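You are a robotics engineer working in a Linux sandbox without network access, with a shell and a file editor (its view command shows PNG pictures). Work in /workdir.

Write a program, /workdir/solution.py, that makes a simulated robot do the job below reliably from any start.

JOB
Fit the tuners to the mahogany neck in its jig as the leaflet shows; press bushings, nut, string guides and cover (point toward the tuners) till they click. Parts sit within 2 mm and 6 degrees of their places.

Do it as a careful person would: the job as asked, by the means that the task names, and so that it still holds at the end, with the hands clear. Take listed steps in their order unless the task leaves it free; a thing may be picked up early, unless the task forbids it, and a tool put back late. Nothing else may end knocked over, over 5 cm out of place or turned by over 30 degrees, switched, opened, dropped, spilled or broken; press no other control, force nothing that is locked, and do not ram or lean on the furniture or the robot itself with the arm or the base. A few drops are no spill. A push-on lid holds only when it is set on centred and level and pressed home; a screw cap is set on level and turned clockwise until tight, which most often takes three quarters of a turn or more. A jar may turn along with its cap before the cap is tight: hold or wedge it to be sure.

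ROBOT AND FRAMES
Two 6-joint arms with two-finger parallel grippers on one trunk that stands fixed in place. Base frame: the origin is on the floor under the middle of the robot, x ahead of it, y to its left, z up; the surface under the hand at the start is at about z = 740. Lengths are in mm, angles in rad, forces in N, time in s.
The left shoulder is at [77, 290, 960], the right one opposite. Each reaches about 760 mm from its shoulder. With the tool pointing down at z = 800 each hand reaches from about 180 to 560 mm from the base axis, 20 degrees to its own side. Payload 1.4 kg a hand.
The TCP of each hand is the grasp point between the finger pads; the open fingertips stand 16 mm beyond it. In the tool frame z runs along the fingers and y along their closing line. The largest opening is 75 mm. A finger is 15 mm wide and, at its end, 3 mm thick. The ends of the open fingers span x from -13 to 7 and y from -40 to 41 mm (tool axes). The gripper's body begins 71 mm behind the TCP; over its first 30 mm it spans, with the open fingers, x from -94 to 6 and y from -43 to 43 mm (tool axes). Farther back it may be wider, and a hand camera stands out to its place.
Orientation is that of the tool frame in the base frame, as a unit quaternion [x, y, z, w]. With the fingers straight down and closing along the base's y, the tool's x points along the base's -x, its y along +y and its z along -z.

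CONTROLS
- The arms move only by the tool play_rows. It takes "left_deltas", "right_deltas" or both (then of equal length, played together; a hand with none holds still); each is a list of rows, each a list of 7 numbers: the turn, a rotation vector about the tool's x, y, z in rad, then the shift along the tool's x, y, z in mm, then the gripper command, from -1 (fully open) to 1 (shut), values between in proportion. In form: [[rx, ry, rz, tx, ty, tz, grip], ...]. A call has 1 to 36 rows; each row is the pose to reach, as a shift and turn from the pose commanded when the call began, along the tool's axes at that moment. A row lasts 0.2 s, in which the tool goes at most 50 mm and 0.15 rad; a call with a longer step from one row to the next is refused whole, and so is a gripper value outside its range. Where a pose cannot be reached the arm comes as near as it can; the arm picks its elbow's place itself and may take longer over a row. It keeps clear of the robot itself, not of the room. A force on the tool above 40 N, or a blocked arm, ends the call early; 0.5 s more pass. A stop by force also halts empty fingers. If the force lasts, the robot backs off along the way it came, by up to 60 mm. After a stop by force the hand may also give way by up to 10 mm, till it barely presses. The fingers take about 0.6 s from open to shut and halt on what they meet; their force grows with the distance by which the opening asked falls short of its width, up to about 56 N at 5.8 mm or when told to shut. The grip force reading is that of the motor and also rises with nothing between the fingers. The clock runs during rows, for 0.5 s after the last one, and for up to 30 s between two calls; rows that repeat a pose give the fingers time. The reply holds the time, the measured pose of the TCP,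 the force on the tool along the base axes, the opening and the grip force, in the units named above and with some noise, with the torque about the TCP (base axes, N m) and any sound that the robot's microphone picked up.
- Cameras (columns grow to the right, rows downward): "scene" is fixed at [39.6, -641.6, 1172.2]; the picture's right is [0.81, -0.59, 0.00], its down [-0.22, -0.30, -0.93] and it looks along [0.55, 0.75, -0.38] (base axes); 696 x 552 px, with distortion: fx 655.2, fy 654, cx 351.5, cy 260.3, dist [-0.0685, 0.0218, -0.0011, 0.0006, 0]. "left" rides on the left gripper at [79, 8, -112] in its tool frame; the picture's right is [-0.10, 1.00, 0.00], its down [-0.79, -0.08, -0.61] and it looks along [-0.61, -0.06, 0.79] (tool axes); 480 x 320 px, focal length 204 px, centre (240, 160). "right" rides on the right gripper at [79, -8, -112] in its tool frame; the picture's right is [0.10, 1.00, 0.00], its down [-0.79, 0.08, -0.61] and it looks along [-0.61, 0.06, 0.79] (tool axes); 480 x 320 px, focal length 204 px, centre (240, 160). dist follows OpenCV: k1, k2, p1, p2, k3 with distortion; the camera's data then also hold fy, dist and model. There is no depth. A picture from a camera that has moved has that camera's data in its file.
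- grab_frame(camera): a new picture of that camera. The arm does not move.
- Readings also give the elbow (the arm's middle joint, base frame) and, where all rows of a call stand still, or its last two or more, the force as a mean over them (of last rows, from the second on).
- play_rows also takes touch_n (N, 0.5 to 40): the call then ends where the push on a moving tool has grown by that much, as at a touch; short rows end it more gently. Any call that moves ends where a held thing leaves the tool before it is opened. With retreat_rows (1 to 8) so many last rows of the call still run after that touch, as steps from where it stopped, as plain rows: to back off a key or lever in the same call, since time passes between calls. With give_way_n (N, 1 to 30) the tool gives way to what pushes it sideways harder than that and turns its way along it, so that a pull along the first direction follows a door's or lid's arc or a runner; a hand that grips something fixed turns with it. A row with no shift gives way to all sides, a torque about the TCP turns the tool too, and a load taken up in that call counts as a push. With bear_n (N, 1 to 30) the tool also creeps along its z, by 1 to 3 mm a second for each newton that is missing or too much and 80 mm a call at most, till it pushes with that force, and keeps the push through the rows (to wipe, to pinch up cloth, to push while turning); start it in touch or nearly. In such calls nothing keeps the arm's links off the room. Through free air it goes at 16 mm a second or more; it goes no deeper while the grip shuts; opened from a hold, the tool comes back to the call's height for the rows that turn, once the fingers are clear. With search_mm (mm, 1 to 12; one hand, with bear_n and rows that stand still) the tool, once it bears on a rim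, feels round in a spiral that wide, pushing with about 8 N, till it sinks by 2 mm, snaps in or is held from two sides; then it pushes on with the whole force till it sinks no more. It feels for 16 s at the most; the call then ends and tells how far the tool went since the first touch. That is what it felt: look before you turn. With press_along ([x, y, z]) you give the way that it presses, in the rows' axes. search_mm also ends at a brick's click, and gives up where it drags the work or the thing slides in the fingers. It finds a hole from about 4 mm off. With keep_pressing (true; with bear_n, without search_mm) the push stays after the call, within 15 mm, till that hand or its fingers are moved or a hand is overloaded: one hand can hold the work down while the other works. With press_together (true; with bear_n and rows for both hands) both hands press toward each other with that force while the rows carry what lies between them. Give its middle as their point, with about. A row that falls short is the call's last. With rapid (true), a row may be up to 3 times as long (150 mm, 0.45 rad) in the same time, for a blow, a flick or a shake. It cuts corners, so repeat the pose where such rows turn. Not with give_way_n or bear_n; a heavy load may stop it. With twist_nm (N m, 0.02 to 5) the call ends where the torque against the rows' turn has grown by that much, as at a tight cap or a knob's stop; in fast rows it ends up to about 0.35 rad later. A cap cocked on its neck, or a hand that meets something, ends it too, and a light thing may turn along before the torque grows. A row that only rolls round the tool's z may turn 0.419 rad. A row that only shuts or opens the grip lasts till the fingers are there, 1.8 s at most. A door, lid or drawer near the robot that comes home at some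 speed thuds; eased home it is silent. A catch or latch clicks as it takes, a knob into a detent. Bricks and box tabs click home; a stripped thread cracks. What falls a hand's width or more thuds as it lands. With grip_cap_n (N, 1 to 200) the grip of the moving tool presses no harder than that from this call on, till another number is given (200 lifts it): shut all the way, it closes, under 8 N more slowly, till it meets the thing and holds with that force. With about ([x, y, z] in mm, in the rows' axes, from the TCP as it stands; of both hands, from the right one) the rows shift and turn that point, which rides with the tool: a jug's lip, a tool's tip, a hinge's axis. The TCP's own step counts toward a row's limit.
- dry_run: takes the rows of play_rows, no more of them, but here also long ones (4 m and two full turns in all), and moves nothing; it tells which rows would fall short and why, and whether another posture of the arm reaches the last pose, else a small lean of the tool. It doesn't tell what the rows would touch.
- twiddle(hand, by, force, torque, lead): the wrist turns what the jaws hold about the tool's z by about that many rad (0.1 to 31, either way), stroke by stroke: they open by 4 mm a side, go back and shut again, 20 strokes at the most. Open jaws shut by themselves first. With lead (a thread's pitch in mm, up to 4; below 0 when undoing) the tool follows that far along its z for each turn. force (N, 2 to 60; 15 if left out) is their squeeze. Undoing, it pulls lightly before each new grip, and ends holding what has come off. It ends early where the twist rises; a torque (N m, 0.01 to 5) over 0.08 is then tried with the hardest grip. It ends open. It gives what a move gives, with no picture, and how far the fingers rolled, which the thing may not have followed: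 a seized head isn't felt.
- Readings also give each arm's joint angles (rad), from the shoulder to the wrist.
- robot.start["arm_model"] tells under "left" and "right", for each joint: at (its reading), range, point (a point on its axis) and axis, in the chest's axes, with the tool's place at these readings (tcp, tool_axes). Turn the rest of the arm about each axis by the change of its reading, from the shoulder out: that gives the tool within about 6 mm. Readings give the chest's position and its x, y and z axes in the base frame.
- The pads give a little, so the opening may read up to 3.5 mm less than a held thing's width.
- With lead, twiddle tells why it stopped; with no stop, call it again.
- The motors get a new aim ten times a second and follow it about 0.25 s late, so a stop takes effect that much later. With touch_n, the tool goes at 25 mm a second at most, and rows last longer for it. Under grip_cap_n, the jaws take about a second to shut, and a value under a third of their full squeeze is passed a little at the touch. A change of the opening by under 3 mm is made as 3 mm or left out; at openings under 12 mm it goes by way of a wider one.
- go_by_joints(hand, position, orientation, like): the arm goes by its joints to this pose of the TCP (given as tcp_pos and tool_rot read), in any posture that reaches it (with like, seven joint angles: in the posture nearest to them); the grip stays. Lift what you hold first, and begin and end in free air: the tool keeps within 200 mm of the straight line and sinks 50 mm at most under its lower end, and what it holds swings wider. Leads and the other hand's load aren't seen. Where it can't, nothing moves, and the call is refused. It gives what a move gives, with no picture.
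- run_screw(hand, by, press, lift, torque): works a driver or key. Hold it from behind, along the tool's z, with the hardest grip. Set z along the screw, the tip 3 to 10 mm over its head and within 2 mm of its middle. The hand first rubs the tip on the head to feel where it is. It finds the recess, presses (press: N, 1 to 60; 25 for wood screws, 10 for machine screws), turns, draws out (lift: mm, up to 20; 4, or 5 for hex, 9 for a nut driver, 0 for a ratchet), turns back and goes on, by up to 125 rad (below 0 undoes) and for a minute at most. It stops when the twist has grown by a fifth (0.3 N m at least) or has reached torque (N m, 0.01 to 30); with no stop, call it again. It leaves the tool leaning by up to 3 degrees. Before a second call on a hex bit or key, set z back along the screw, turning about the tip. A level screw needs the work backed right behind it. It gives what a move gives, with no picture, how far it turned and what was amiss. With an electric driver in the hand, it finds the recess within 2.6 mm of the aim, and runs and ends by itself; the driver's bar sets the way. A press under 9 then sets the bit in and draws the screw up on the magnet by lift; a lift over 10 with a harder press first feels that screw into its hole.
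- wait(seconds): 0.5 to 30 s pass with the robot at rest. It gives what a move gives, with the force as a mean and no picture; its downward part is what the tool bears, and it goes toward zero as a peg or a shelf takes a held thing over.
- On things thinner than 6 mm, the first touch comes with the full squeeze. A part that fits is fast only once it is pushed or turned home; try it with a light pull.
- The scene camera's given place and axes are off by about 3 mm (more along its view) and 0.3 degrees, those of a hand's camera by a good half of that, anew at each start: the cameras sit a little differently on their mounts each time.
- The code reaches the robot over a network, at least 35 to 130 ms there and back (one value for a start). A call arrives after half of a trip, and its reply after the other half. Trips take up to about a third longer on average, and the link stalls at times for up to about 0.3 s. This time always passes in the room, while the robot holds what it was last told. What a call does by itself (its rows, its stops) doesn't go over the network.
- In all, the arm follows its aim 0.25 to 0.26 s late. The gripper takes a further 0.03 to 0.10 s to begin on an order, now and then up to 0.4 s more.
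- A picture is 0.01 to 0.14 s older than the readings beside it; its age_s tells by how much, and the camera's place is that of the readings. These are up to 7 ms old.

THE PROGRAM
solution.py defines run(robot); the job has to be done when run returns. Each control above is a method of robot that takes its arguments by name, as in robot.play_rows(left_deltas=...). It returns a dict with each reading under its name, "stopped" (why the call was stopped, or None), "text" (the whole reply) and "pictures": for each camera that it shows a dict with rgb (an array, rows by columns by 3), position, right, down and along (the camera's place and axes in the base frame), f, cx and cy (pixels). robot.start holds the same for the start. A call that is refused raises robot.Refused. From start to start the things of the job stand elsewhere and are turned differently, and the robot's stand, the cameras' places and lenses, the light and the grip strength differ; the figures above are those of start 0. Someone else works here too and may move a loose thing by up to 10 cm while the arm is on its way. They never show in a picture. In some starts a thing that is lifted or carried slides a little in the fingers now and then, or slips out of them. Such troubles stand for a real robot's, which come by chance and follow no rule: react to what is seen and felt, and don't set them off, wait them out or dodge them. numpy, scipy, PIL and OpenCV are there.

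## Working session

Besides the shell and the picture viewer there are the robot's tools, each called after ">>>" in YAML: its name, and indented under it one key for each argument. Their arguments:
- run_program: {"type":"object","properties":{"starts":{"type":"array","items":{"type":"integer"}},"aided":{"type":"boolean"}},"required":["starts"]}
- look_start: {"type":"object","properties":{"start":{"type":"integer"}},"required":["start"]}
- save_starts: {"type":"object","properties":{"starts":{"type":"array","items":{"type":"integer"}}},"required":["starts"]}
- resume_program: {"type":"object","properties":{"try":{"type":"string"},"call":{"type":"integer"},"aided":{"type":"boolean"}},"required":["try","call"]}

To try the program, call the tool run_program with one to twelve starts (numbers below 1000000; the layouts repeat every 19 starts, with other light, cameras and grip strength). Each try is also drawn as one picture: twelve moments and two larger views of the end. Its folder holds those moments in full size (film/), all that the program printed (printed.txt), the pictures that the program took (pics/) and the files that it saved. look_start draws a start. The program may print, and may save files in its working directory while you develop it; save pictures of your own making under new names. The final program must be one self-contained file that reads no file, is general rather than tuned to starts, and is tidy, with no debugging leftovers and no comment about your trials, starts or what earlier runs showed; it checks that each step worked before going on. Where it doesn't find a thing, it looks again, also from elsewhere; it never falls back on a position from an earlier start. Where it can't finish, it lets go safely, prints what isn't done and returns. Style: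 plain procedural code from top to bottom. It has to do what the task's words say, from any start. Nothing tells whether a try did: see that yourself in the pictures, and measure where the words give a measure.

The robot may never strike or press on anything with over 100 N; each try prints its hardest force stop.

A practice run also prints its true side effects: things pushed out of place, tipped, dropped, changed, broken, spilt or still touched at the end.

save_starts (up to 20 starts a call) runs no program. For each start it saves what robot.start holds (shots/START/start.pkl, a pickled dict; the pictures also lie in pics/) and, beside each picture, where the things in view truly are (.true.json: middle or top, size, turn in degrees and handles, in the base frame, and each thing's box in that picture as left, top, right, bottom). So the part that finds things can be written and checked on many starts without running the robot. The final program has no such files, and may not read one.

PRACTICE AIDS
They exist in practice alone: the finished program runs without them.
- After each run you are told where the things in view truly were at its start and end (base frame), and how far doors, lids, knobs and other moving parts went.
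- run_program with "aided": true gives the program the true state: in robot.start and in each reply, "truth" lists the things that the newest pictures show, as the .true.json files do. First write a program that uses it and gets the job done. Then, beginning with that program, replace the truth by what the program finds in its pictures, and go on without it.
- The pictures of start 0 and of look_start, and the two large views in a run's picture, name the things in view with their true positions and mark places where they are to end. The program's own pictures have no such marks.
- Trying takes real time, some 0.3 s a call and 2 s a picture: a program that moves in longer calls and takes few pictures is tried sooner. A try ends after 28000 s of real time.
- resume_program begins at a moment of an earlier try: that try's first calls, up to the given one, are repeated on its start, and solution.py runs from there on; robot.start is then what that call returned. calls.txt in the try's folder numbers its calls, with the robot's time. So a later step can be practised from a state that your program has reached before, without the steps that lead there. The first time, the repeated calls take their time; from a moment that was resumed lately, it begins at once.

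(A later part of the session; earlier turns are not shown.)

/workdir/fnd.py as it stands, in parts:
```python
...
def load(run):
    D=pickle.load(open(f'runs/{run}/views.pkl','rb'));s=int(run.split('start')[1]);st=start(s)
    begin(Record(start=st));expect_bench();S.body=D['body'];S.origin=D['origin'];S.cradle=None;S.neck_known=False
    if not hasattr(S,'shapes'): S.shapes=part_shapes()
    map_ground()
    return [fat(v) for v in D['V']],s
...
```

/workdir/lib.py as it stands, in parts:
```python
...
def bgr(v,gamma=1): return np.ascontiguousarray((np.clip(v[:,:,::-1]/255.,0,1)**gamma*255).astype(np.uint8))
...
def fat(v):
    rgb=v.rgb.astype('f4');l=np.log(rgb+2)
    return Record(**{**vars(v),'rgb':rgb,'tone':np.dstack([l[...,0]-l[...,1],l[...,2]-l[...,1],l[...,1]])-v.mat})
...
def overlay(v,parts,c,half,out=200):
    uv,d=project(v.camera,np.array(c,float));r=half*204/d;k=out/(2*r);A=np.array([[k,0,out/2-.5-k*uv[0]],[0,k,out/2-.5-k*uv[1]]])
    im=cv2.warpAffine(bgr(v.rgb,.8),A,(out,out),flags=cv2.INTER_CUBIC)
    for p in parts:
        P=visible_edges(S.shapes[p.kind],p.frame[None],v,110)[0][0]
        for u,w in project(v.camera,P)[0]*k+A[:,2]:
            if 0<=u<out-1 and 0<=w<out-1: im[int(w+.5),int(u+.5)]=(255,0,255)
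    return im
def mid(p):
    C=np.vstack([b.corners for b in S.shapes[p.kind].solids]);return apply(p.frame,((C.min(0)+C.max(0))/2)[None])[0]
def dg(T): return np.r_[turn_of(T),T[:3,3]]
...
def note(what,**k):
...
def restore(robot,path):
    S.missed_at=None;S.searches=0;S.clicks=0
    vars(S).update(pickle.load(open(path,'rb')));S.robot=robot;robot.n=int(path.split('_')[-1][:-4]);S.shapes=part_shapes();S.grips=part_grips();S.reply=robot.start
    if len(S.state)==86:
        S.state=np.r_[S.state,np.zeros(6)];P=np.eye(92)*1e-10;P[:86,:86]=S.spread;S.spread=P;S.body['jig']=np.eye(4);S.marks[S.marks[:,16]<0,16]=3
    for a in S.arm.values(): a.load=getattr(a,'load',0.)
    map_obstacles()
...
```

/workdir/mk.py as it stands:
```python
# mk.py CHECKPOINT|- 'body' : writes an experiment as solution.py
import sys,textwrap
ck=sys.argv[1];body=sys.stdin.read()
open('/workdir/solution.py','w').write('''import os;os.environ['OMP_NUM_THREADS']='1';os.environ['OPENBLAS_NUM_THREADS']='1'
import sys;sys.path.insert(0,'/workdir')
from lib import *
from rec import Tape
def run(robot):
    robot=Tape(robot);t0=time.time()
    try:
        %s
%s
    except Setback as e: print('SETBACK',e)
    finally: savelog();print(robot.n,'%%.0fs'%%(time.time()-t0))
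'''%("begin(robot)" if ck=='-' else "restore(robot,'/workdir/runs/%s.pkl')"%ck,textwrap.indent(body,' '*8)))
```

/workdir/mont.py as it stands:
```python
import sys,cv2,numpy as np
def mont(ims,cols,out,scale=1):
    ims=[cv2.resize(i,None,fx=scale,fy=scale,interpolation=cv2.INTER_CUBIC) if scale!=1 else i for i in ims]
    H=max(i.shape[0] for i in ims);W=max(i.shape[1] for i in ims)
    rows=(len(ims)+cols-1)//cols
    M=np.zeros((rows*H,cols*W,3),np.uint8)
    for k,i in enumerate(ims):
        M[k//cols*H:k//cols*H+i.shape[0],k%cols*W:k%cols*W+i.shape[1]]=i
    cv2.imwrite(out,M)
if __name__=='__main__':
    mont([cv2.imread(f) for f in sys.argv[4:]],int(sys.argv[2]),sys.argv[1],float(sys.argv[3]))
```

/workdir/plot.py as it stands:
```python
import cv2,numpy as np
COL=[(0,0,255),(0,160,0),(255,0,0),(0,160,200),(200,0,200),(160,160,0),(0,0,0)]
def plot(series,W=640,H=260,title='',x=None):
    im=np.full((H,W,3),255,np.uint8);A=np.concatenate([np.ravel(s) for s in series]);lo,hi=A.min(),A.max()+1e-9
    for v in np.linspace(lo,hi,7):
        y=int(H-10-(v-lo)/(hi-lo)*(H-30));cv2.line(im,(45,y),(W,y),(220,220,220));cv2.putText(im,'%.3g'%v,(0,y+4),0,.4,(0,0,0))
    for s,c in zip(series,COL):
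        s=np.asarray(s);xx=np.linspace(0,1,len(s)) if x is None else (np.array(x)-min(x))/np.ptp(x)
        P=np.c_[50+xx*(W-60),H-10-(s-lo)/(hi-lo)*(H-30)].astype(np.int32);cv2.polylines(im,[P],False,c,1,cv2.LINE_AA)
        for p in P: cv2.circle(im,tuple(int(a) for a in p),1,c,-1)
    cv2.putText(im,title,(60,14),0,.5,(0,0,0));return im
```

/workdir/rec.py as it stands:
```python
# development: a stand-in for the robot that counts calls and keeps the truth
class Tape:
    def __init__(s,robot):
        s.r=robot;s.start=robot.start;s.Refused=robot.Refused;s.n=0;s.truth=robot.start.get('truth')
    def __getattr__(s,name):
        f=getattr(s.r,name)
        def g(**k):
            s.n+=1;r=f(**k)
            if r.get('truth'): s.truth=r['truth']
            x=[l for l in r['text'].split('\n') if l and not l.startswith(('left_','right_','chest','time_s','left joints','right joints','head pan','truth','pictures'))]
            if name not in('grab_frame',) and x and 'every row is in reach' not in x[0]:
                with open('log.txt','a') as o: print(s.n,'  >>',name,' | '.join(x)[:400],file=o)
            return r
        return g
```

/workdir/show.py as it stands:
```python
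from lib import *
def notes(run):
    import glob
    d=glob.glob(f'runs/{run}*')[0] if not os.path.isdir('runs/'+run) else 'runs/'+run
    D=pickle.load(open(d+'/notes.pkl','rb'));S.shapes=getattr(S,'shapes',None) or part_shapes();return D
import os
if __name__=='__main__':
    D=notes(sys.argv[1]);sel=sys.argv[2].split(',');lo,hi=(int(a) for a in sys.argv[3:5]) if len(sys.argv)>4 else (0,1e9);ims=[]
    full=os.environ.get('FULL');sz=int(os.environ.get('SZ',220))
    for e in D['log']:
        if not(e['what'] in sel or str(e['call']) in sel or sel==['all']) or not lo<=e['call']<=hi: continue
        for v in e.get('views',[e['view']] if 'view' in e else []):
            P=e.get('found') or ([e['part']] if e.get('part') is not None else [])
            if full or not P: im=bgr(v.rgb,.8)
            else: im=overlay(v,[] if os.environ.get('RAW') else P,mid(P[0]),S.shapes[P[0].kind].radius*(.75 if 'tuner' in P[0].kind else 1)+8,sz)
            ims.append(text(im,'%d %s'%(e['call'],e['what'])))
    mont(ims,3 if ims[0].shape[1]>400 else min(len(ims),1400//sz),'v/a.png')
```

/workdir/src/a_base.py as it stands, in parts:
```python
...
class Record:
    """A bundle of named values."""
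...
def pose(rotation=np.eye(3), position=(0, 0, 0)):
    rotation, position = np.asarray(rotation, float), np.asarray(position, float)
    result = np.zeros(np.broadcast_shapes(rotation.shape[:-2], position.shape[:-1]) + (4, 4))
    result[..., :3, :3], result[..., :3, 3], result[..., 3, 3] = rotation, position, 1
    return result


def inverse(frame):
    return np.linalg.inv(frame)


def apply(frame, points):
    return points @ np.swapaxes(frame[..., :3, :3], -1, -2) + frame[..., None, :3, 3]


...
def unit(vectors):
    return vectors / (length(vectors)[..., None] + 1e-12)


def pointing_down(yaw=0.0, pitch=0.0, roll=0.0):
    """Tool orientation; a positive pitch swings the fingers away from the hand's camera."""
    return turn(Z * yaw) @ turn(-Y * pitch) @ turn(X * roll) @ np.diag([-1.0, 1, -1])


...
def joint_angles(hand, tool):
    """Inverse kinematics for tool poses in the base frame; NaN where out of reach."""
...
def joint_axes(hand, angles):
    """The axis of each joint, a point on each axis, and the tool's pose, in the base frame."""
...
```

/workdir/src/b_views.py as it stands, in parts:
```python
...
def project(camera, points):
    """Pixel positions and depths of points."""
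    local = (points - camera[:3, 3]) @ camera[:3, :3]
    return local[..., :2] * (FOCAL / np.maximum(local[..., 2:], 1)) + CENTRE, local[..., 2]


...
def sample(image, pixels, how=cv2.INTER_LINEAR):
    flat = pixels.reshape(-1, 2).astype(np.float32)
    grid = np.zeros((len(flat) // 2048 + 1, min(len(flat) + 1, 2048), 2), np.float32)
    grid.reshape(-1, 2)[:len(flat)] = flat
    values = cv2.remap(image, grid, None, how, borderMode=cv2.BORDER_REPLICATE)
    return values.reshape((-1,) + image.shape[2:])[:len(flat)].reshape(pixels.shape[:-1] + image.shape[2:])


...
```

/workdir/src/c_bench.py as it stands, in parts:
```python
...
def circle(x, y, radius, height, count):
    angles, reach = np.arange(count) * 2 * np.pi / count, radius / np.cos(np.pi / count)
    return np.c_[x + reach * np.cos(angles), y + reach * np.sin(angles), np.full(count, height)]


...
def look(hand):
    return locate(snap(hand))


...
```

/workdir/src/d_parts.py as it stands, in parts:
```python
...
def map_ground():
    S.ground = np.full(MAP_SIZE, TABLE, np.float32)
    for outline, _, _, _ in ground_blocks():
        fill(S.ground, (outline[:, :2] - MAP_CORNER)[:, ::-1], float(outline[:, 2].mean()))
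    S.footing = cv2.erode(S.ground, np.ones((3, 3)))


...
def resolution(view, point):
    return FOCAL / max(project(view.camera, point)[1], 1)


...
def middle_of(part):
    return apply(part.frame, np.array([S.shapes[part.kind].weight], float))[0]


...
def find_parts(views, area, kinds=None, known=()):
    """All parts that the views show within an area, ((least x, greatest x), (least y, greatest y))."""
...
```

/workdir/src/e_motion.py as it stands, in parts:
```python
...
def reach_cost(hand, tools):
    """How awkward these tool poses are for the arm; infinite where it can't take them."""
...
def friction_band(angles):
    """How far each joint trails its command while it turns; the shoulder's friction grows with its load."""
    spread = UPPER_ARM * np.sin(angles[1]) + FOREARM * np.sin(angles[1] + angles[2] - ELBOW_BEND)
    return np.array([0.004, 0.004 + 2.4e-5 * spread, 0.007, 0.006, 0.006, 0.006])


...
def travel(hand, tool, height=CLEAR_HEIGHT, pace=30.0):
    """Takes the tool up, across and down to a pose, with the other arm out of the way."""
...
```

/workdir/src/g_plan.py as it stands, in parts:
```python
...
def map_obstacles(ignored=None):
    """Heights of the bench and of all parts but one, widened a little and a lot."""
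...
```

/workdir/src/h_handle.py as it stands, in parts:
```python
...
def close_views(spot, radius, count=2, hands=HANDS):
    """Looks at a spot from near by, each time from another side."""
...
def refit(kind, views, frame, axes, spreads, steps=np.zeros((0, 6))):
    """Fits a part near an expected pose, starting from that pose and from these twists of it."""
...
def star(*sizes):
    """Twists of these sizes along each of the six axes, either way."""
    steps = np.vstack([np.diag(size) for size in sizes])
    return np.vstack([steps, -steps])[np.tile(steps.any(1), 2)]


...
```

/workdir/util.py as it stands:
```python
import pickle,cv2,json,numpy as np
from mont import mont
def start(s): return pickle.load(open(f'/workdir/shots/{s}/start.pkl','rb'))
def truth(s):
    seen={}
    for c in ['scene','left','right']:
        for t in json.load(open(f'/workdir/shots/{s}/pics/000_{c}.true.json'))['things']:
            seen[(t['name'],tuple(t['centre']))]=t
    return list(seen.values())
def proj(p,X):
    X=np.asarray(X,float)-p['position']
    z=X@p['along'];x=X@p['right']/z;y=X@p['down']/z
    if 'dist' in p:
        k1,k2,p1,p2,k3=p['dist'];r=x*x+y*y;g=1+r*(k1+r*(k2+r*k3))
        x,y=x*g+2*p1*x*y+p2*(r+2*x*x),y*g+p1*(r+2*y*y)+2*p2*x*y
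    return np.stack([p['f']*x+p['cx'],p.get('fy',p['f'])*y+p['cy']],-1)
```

View /workdir/v/a.png

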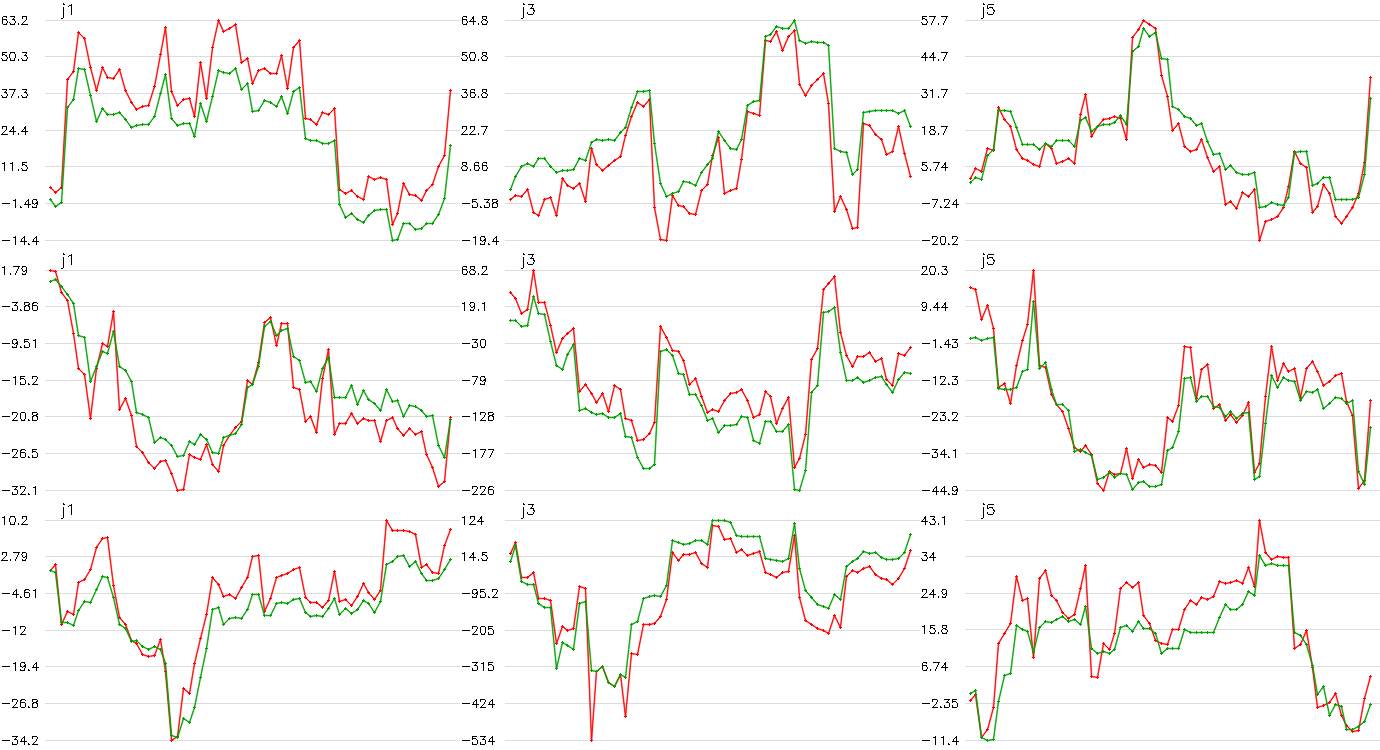

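```bash
cd /workdir; cat > t.py <<'E'
from lib import *
from plot import plot
from scipy.optimize import least_squares
R,model=pickle.load(open('runs/036_start0/lag.pkl','rb'))
S.arm={'left':Record(model=model)};ims=[]
for L in R:
    qc=np.array([joint_angles('left',e['C']) for e in L]);qm=np.array([joint_angles('left',e['R']) for e in L])
    qc=np.where(np.isnan(qc),qm,qc)
    def sim(j,b,o):
        q=qm[0,j];r=[]
        for c in qc[:,j]: q=np.clip(q,c+o-b,c+o+b);r.append(q)
        return np.array(r)
    B=[];O=[];res=[]
    for j in range(6):
        best=min(((np.mean(abs(sim(j,b,o)-qm[:,j])),b,o) for b in np.arange(0,.03,.001) for o in np.median(qm[:,j]-qc[:,j])+np.arange(-.006,.0061,.001)))
        B.append(best[1]);O.append(best[2]);res.append(qm[:,j]-sim(j,*best[1:]))
    res=np.array(res).T
    print('q',qm.mean(0),'\n band',np.array(B)*1e3,'assumed',friction_band(qm.mean(0))*1e3,'\n off',np.array(O)*1e3,'res',res.std(0)*1e3)
    ax,pt,F=joint_axes('left',qm.mean(0));J=np.c_[ax,np.cross(ax,F[:3,3]-pt)].T
    cart=res@J.T;print(' cart sd',cart.std(0)*[1e3,1e3,1e3,1,1,1])
    sz=np.array([e['size'] for e in L])[1:]
    for s in (.5,1,2,4): print('  size',s,'d res',np.diff(cart,axis=0)[sz==s].std(0)[3:],'corr',[round(np.corrcoef(cart[1:][sz==s,k],cart[:-1][sz==s,k])[0,1],2) for k in (3,4,5)])
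    for j in (1,2,3):
        im=np.full((250,460,3),255,np.uint8);dq=np.diff(qm[:,j])*1e3;lag=(qc[1:,j]-qm[1:,j]+O[j])*1e3
        for a,b in zip(dq,lag): cv2.circle(im,(int(230+a*5),int(125-b*4)),2,(0,0,255),-1)
        cv2.line(im,(230,0),(230,250),(0,0,0))
        for y in (-20,-10,0,10,20): cv2.line(im,(0,125-y*4),(460,125-y*4),(200,200,200))
        ims.append(im)
mont(ims,3,'v/a.png')
E
python t.py
```

```text
q [-0.    0.08  2.24  0.64  1.69  0.59] 
 band [4. 9. 8. 7. 5. 4.] assumed [4.   9.81 7.   6.   6.   6.  ] 
 off [-10.43 -14.94  12.01  -3.45   2.69   1.25] res [2.22 2.69 2.84 2.68 2.86 2.62]
 cart sd [2.63 3.1  2.51 0.81 0.62 0.62]
  size 0.5 d res [0.33 0.33 0.25] corr [np.float64(0.87), np.float64(0.85), np.float64(0.86)]
  size 1 d res [0.56 0.51 0.39] corr [np.float64(0.82), np.float64(0.71), np.float64(0.81)]
  size 2 d res [0.74 0.59 0.55] corr [np.float64(0.52), np.float64(0.54), np.float64(0.54)]
  size 4 d res [0.91 0.59 0.66] corr [np.float64(0.42), np.float64(0.45), np.float64(0.59)]
q [0.59 0.96 0.91 0.85 1.64 0.15] 
 band [ 3. 15.  9.  7.  6.  4.] assumed [ 4.   15.24  7.    6.    6.    6.  ] 
 off [  1.86  23.56 -25.94  19.2   -5.23  -9.16] res [1.28 4.16 7.95 6.5  2.17 1.97]
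 cart sd [3.1  4.13 2.04 0.85 0.76 1.54]
  size 0.5 d res [0.65 0.52 1.06] corr [np.float64(0.72), np.float64(0.79), np.float64(0.6)]
  size 1 d res [0.93 0.6  1.91] corr [np.float64(0.4), np.float64(0.61), np.float64(0.33)]
  size 2 d res [1.01 0.85 1.93] corr [np.float64(0.35), np.float64(0.33), np.float64(0.33)]
  size 4 d res [1.23 1.02 2.31] corr [np.float64(-0.19), np.float64(0.28), np.float64(-0.01)]
q [0.52 1.03 0.79 1.31 1.57 0.15] 
 band [ 5. 19. 10.  7.  7.  5.] assumed [ 4.   15.48  7.    6.    6.    6.  ] 
 off [ -3.06 -11.13  47.79 -24.86  -3.26  -1.26] res [ 1.55 17.45 35.08 21.36  2.44  2.68]
 cart sd [3.93 6.68 2.83 1.69 1.27 2.58]
  size 0.5 d res [2.25 1.4  2.69] corr [np.float64(-0.24), np.float64(0.21), np.float64(0.36)]
  size 1 d res [0.64 0.51 1.55] corr [np.float64(0.93), np.float64(0.92), np.float64(0.91)]
  size 2 d res [2.23 1.53 2.69] corr [np.float64(0.2), np.float64(0.24), np.float64(0.15)]
  size 4 d res [2.42 1.68 3.22] corr [np.float64(0.19), np.float64(0.31), np.float64(-0.18)]
```

View /workdir/v/a.png

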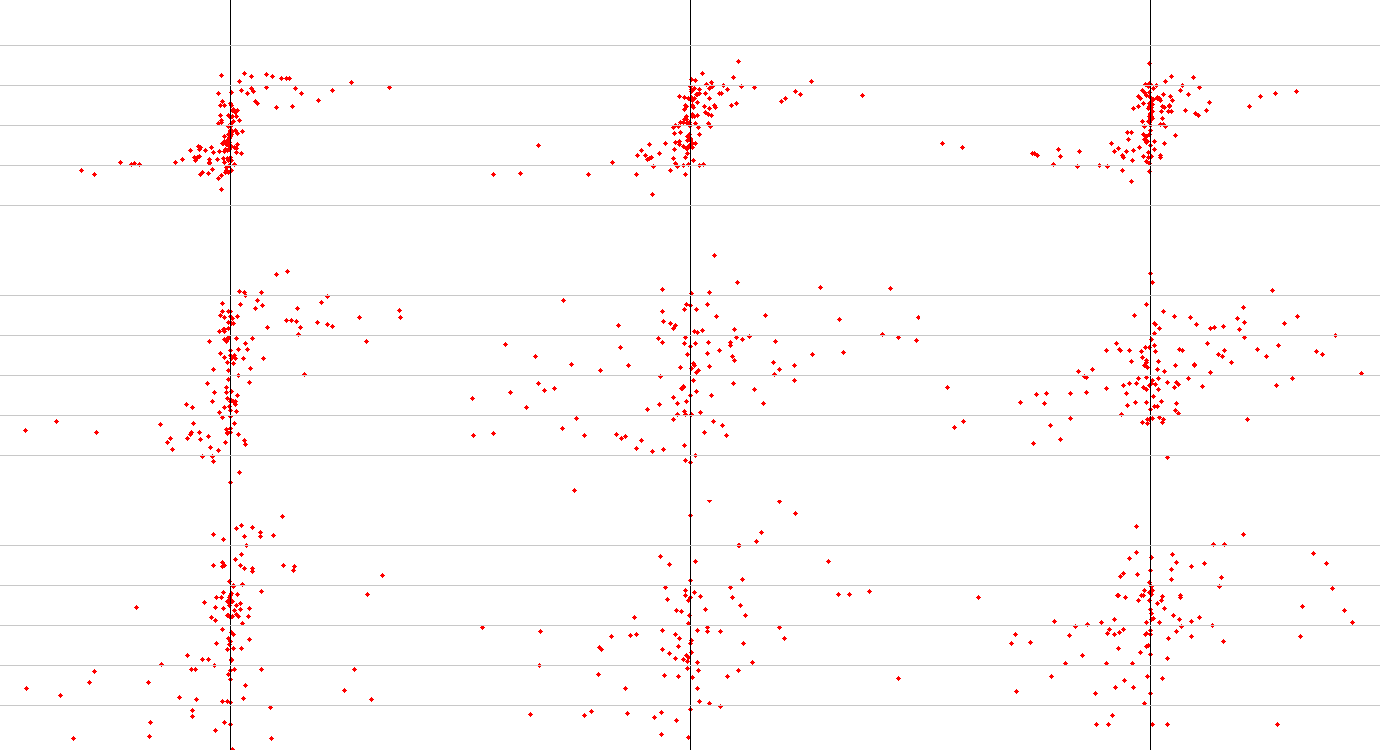

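```bash
cd /workdir
python mk.py 032_start0/ck_572 <<'E'
part=[p for p in S.parts if p.kind=="nut"][0]
map_obstacles()
V=close_views(middle_of(part),22,5)
seen=refit("nut",V,part.frame,np.eye(3),[0.01,0.01,0.05,2,2,0.2],star([0,0,0,2,2,0]))
note("nut",views=V,part=seen,f=dg(seen.frame))
E
```

```text
(no output)
```

>>> resume_program:
  try: "runs/032_start0"
  call: 572
  aided: true

```text
start 0: the program ran to its end; ended at 758 s after 26 calls; force stops 0; side effects: none; picture: runs/037_start0/film.png
truly, at the start (base frame, mm): mahogany neck middle [605.0, 210.0, 777.0], turned -89.0 degrees; bass side tuner middle [390.0, -178.0, 767.0], turned -9.0 degrees; bass side tuner middle [501.0, -172.0, 767.0], turned 24.0 degrees; bass side tuner middle [565.0, -140.0, 767.0], turned -104.0 degrees; treble side tuner middle [362.0, -264.0, 767.0], turned -27.0 degrees; treble side tuner middle [474.0, -252.0, 767.0], turned -153.0 degrees; treble side tuner middle [578.0, -270.0, 767.0], turned 39.0 degrees; tuner bushing middle [352.0, 190.0, 753.0], turned 86.0 degrees; tuner bushing middle [398.0, 351.0, 744.0], turned 168.0 degrees; tuner bushing middle [396.0, -75.0, 744.0], turned -90.0 degrees; tuner bushing middle [382.0, 43.0, 753.0], turned 158.0 degrees; tuner bushing middle [392.0, 246.0, 746.0], turned 94.0 degrees; tuner bushing middle [375.0, -12.0, 753.0], turned -56.0 degrees; bone nut middle [395.0, 410.0, 742.0], turned 178.0 degrees; truss rod cover middle [332.0, 259.0, 751.0], turned 0.0 degrees; string guide middle [317.0, 328.0, 744.0], turned 25.0 degrees
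truly, at the end (base frame, mm): mahogany neck middle [494.0, 222.0, 783.0], turned -90.0 degrees; bass side tuner middle [528.0, -59.0, 777.0], turned -90.0 degrees; bass side tuner middle [528.0, -19.0, 777.0], turned -90.0 degrees; bass side tuner middle [528.0, 21.0, 777.0], turned -90.0 degrees; treble side tuner middle [456.0, -19.0, 777.0], turned 90.0 degrees; treble side tuner middle [457.0, 21.0, 777.0], turned 90.0 degrees; treble side tuner middle [456.0, -59.0, 777.0], turned 90.0 degrees; tuner bushing middle [352.0, 190.0, 753.0], turned 86.0 degrees; tuner bushing middle [398.0, 351.0, 744.0], turned 168.0 degrees; tuner bushing middle [437.0, -112.0, 744.0], turned -85.0 degrees; tuner bushing middle [382.0, 43.0, 753.0], turned 158.0 degrees; tuner bushing middle [392.0, 246.0, 746.0], turned 94.0 degrees; tuner bushing middle [375.0, -12.0, 753.0], turned -56.0 degrees; bone nut middle [395.0, 410.0, 742.0], turned 178.0 degrees; truss rod cover middle [493.0, 58.0, 783.0], turned -90.0 degrees; string guide middle [317.0, 328.0, 744.0], turned 25.0 degrees
598 15s
```

```bash
cd /workdir; cat > t.py <<'E'
from show import *
from plot import plot
D=notes('037');e=[e for e in D['log'] if e['what']=='nut'][0];p=e['part'];ims=[];print(p.frame.round(2))
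xs=np.arange(-23,23.01,.25)
for v in e['views']:
    ims.append(overlay(v,[],mid(p),28,270))
for v in e['views']:
    s=unit(apply(inverse(p.frame),v.camera[None,:3,3])[0]);z=9.6 if s[2]>0 else 0;print(s.round(2),resolution(v,mid(p)))
    prof=[sample(v.rgb.astype('f4')[...,1].copy(),project(v.camera,apply(p.frame,np.c_[xs,0*xs+y,0*xs+zz]))[0],cv2.INTER_CUBIC) for y,zz in ((0,z),(1.5*np.sign(p.frame[2,1]),z),(2.45*np.sign(p.frame[2,1]),abs(z-.6)))]
    ims.append(plot(prof,270,270,'z=%.1f'%z))
mont(ims,5,'v/a.png')
E
python t.py
```

```text
[[ -0.17  -0.99  -0.02 -97.43]
 [  0.99  -0.17   0.   426.29]
 [ -0.    -0.02   1.   740.29]
 [  0.     0.     0.     1.  ]]
[0.45 0.35 0.82] 1.6302450987111783
[-0.72 -0.02  0.7 ] 1.9721268783736838
[-0.35  0.61  0.71] 1.6692789901163743
[ 0.73 -0.03  0.68] 1.5987597989064672
[-0.52 -0.21  0.83] 1.6743673022157861
```

View /workdir/v/a.png

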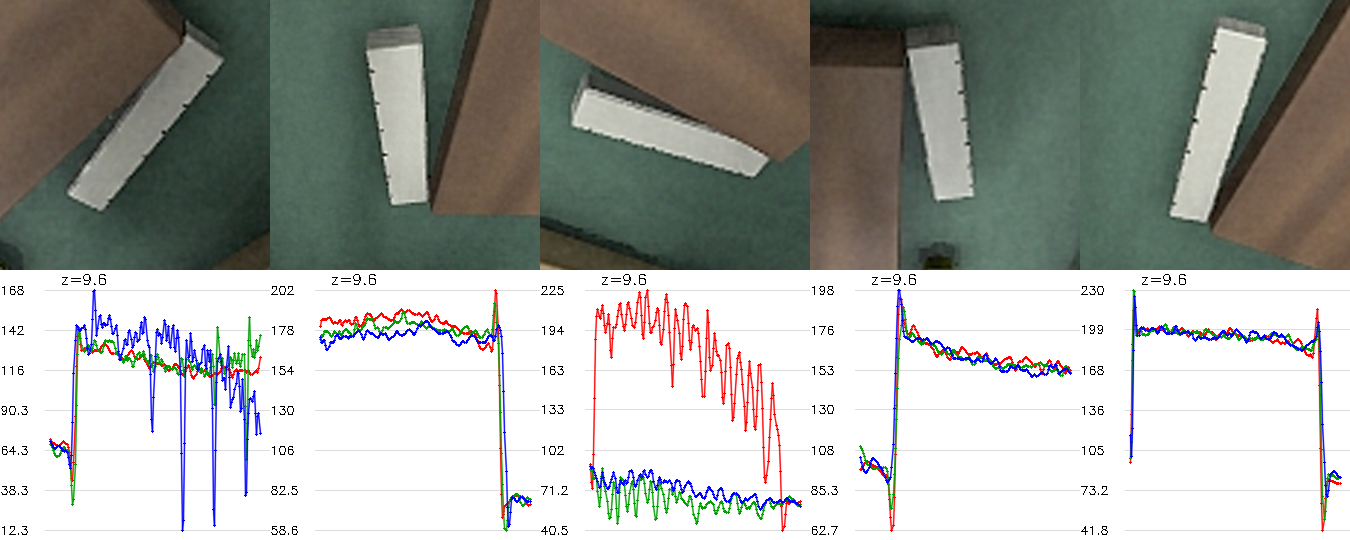

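```bash
cd /workdir; cat > t.py <<'E'
from show import *
from plot import plot
from rec import Tape
class R: start={};Refused=Exception
restore(R(),'runs/032_start0/ck_572.pkl');del S.robot.n
D=notes('037');e=[e for e in D['log'] if e['what']=='nut'][0];V=[fat(v) for v in e['views']];S.body=e['body'];map_ground()
for pair in ((0,1),(2,3),(1,4),(0,1,2,3,4)):
    F=find_parts([V[k] for k in pair],((-130,-60),(400,460)),["nut","cover"]);print([(p.kind,dg(p.frame).round(1),round(p.edges,2)) for p in F])
p=F[0];ims=[]
xs=np.arange(-23,23.01,.25)
for v in V:
    ims.append(overlay(v,[p],mid(p),28,270))
for v in V:
    s=unit(apply(inverse(p.frame),v.camera[None,:3,3])[0]);y=2.45*np.sign(s[1]);print(s.round(2))
    prof=[sample(v.rgb.astype('f4')[...,1].copy(),project(v.camera,apply(p.frame,np.c_[xs,0*xs+y,0*xs+zz]))[0],cv2.INTER_LINEAR) for zz in (.6,1.1,9.0,8.5)]
    ims.append(plot(prof,270,270))
mont(ims,5,'v/a.png')
E
python t.py
```

```text
[('nut', array([   1.1,    1.3,    1.4, -101.6,  424.7,  742.6]), np.float64(0.54))]
[('nut', array([   1.1,    1.3,    1.3, -102.1,  426.3,  742.8]), np.float64(0.52))]
[('nut', array([   1.1,    1.3,    1.4, -102.1,  426.9,  742.4]), np.float64(0.6))]
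[('nut', array([   1.1,    1.3,    1.4, -102. ,  426. ,  742.6]), np.float64(0.46))]
[ 0.47  0.82 -0.33]
[-0.72  0.69  0.03]
[-0.35  0.71 -0.62]
[0.74 0.67 0.07]
[-0.53  0.82  0.22]
```

View /workdir/v/a.png

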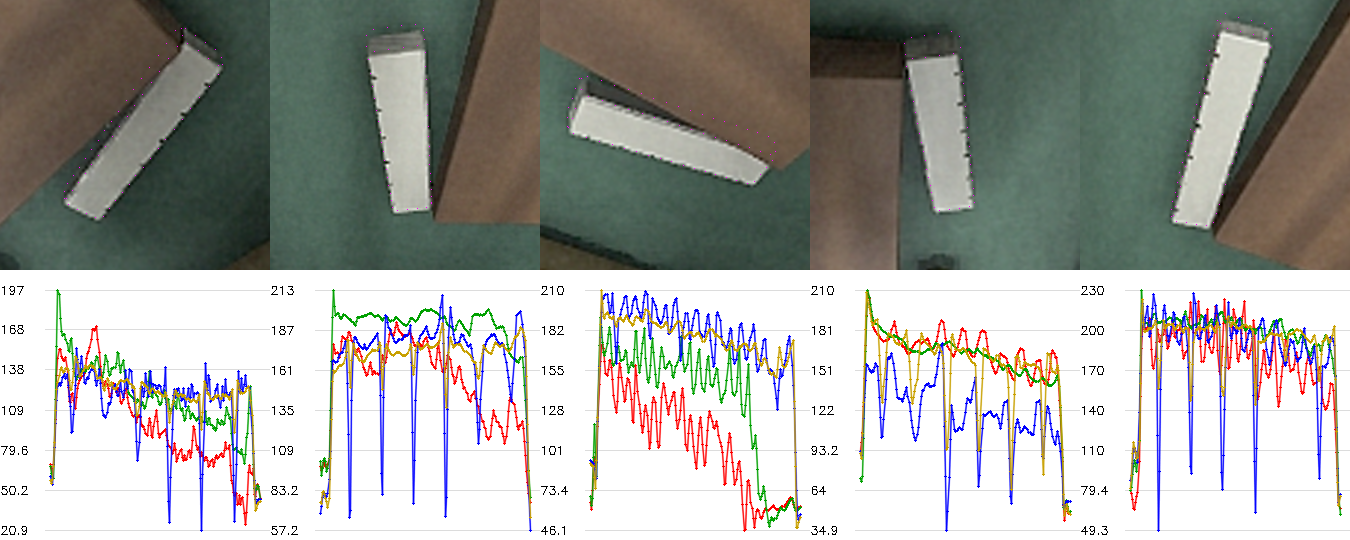

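```bash
cd /workdir; python mk.py 032_start0/ck_572 <<'E'
for y in (330,200,60):
    T=pose(pointing_down(0,50*DEG),(150,y,905))
    note("c",c=reach_cost("left",T))
    try:
        travel("left",T,900);note("leaf",view=look("left"))
    except Setback as e: print(e)
E
```

```text
(no output)
```

>>> resume_program:
  try: "runs/032_start0"
  call: 572
  aided: true

```text
start 0: the program ran to its end; ended at 727 s after 7 calls; force stops 0; side effects: none; picture: runs/038_start0/film.png
truly, at the start (base frame, mm): mahogany neck middle [605.0, 210.0, 777.0], turned -89.0 degrees; bass side tuner middle [390.0, -178.0, 767.0], turned -9.0 degrees; bass side tuner middle [501.0, -172.0, 767.0], turned 24.0 degrees; bass side tuner middle [565.0, -140.0, 767.0], turned -104.0 degrees; treble side tuner middle [362.0, -264.0, 767.0], turned -27.0 degrees; treble side tuner middle [474.0, -252.0, 767.0], turned -153.0 degrees; treble side tuner middle [578.0, -270.0, 767.0], turned 39.0 degrees; tuner bushing middle [352.0, 190.0, 753.0], turned 86.0 degrees; tuner bushing middle [398.0, 351.0, 744.0], turned 168.0 degrees; tuner bushing middle [396.0, -75.0, 744.0], turned -90.0 degrees; tuner bushing middle [382.0, 43.0, 753.0], turned 158.0 degrees; tuner bushing middle [392.0, 246.0, 746.0], turned 94.0 degrees; tuner bushing middle [375.0, -12.0, 753.0], turned -56.0 degrees; bone nut middle [395.0, 410.0, 742.0], turned 178.0 degrees; truss rod cover middle [332.0, 259.0, 751.0], turned 0.0 degrees; string guide middle [317.0, 328.0, 744.0], turned 25.0 degrees
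truly, at the end (base frame, mm): mahogany neck middle [494.0, 222.0, 783.0], turned -90.0 degrees; bass side tuner middle [528.0, -59.0, 777.0], turned -90.0 degrees; bass side tuner middle [528.0, -19.0, 777.0], turned -90.0 degrees; bass side tuner middle [528.0, 21.0, 777.0], turned -90.0 degrees; treble side tuner middle [456.0, -19.0, 777.0], turned 90.0 degrees; treble side tuner middle [457.0, 21.0, 777.0], turned 90.0 degrees; treble side tuner middle [456.0, -59.0, 777.0], turned 90.0 degrees; tuner bushing middle [352.0, 190.0, 753.0], turned 86.0 degrees; tuner bushing middle [398.0, 351.0, 744.0], turned 168.0 degrees; tuner bushing middle [437.0, -112.0, 744.0], turned -85.0 degrees; tuner bushing middle [382.0, 43.0, 753.0], turned 158.0 degrees; tuner bushing middle [392.0, 246.0, 746.0], turned 94.0 degrees; tuner bushing middle [375.0, -12.0, 753.0], turned -56.0 degrees; bone nut middle [395.0, 410.0, 742.0], turned 178.0 degrees; truss rod cover middle [493.0, 58.0, 783.0], turned -90.0 degrees; string guide middle [317.0, 328.0, 744.0], turned 25.0 degrees
579 5s
```

```bash
cd /workdir; python - <<'E'
from show import *
D=notes('038');ims=[cv2.resize(bgr(e['view'].rgb[:190,40:440]),None,fx=2.6,fy=2.6,interpolation=cv2.INTER_CUBIC) for e in D['log'] if e['what']=='leaf']
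mont(ims,1,'v/a.png')
E
```

```text
(no output)
```

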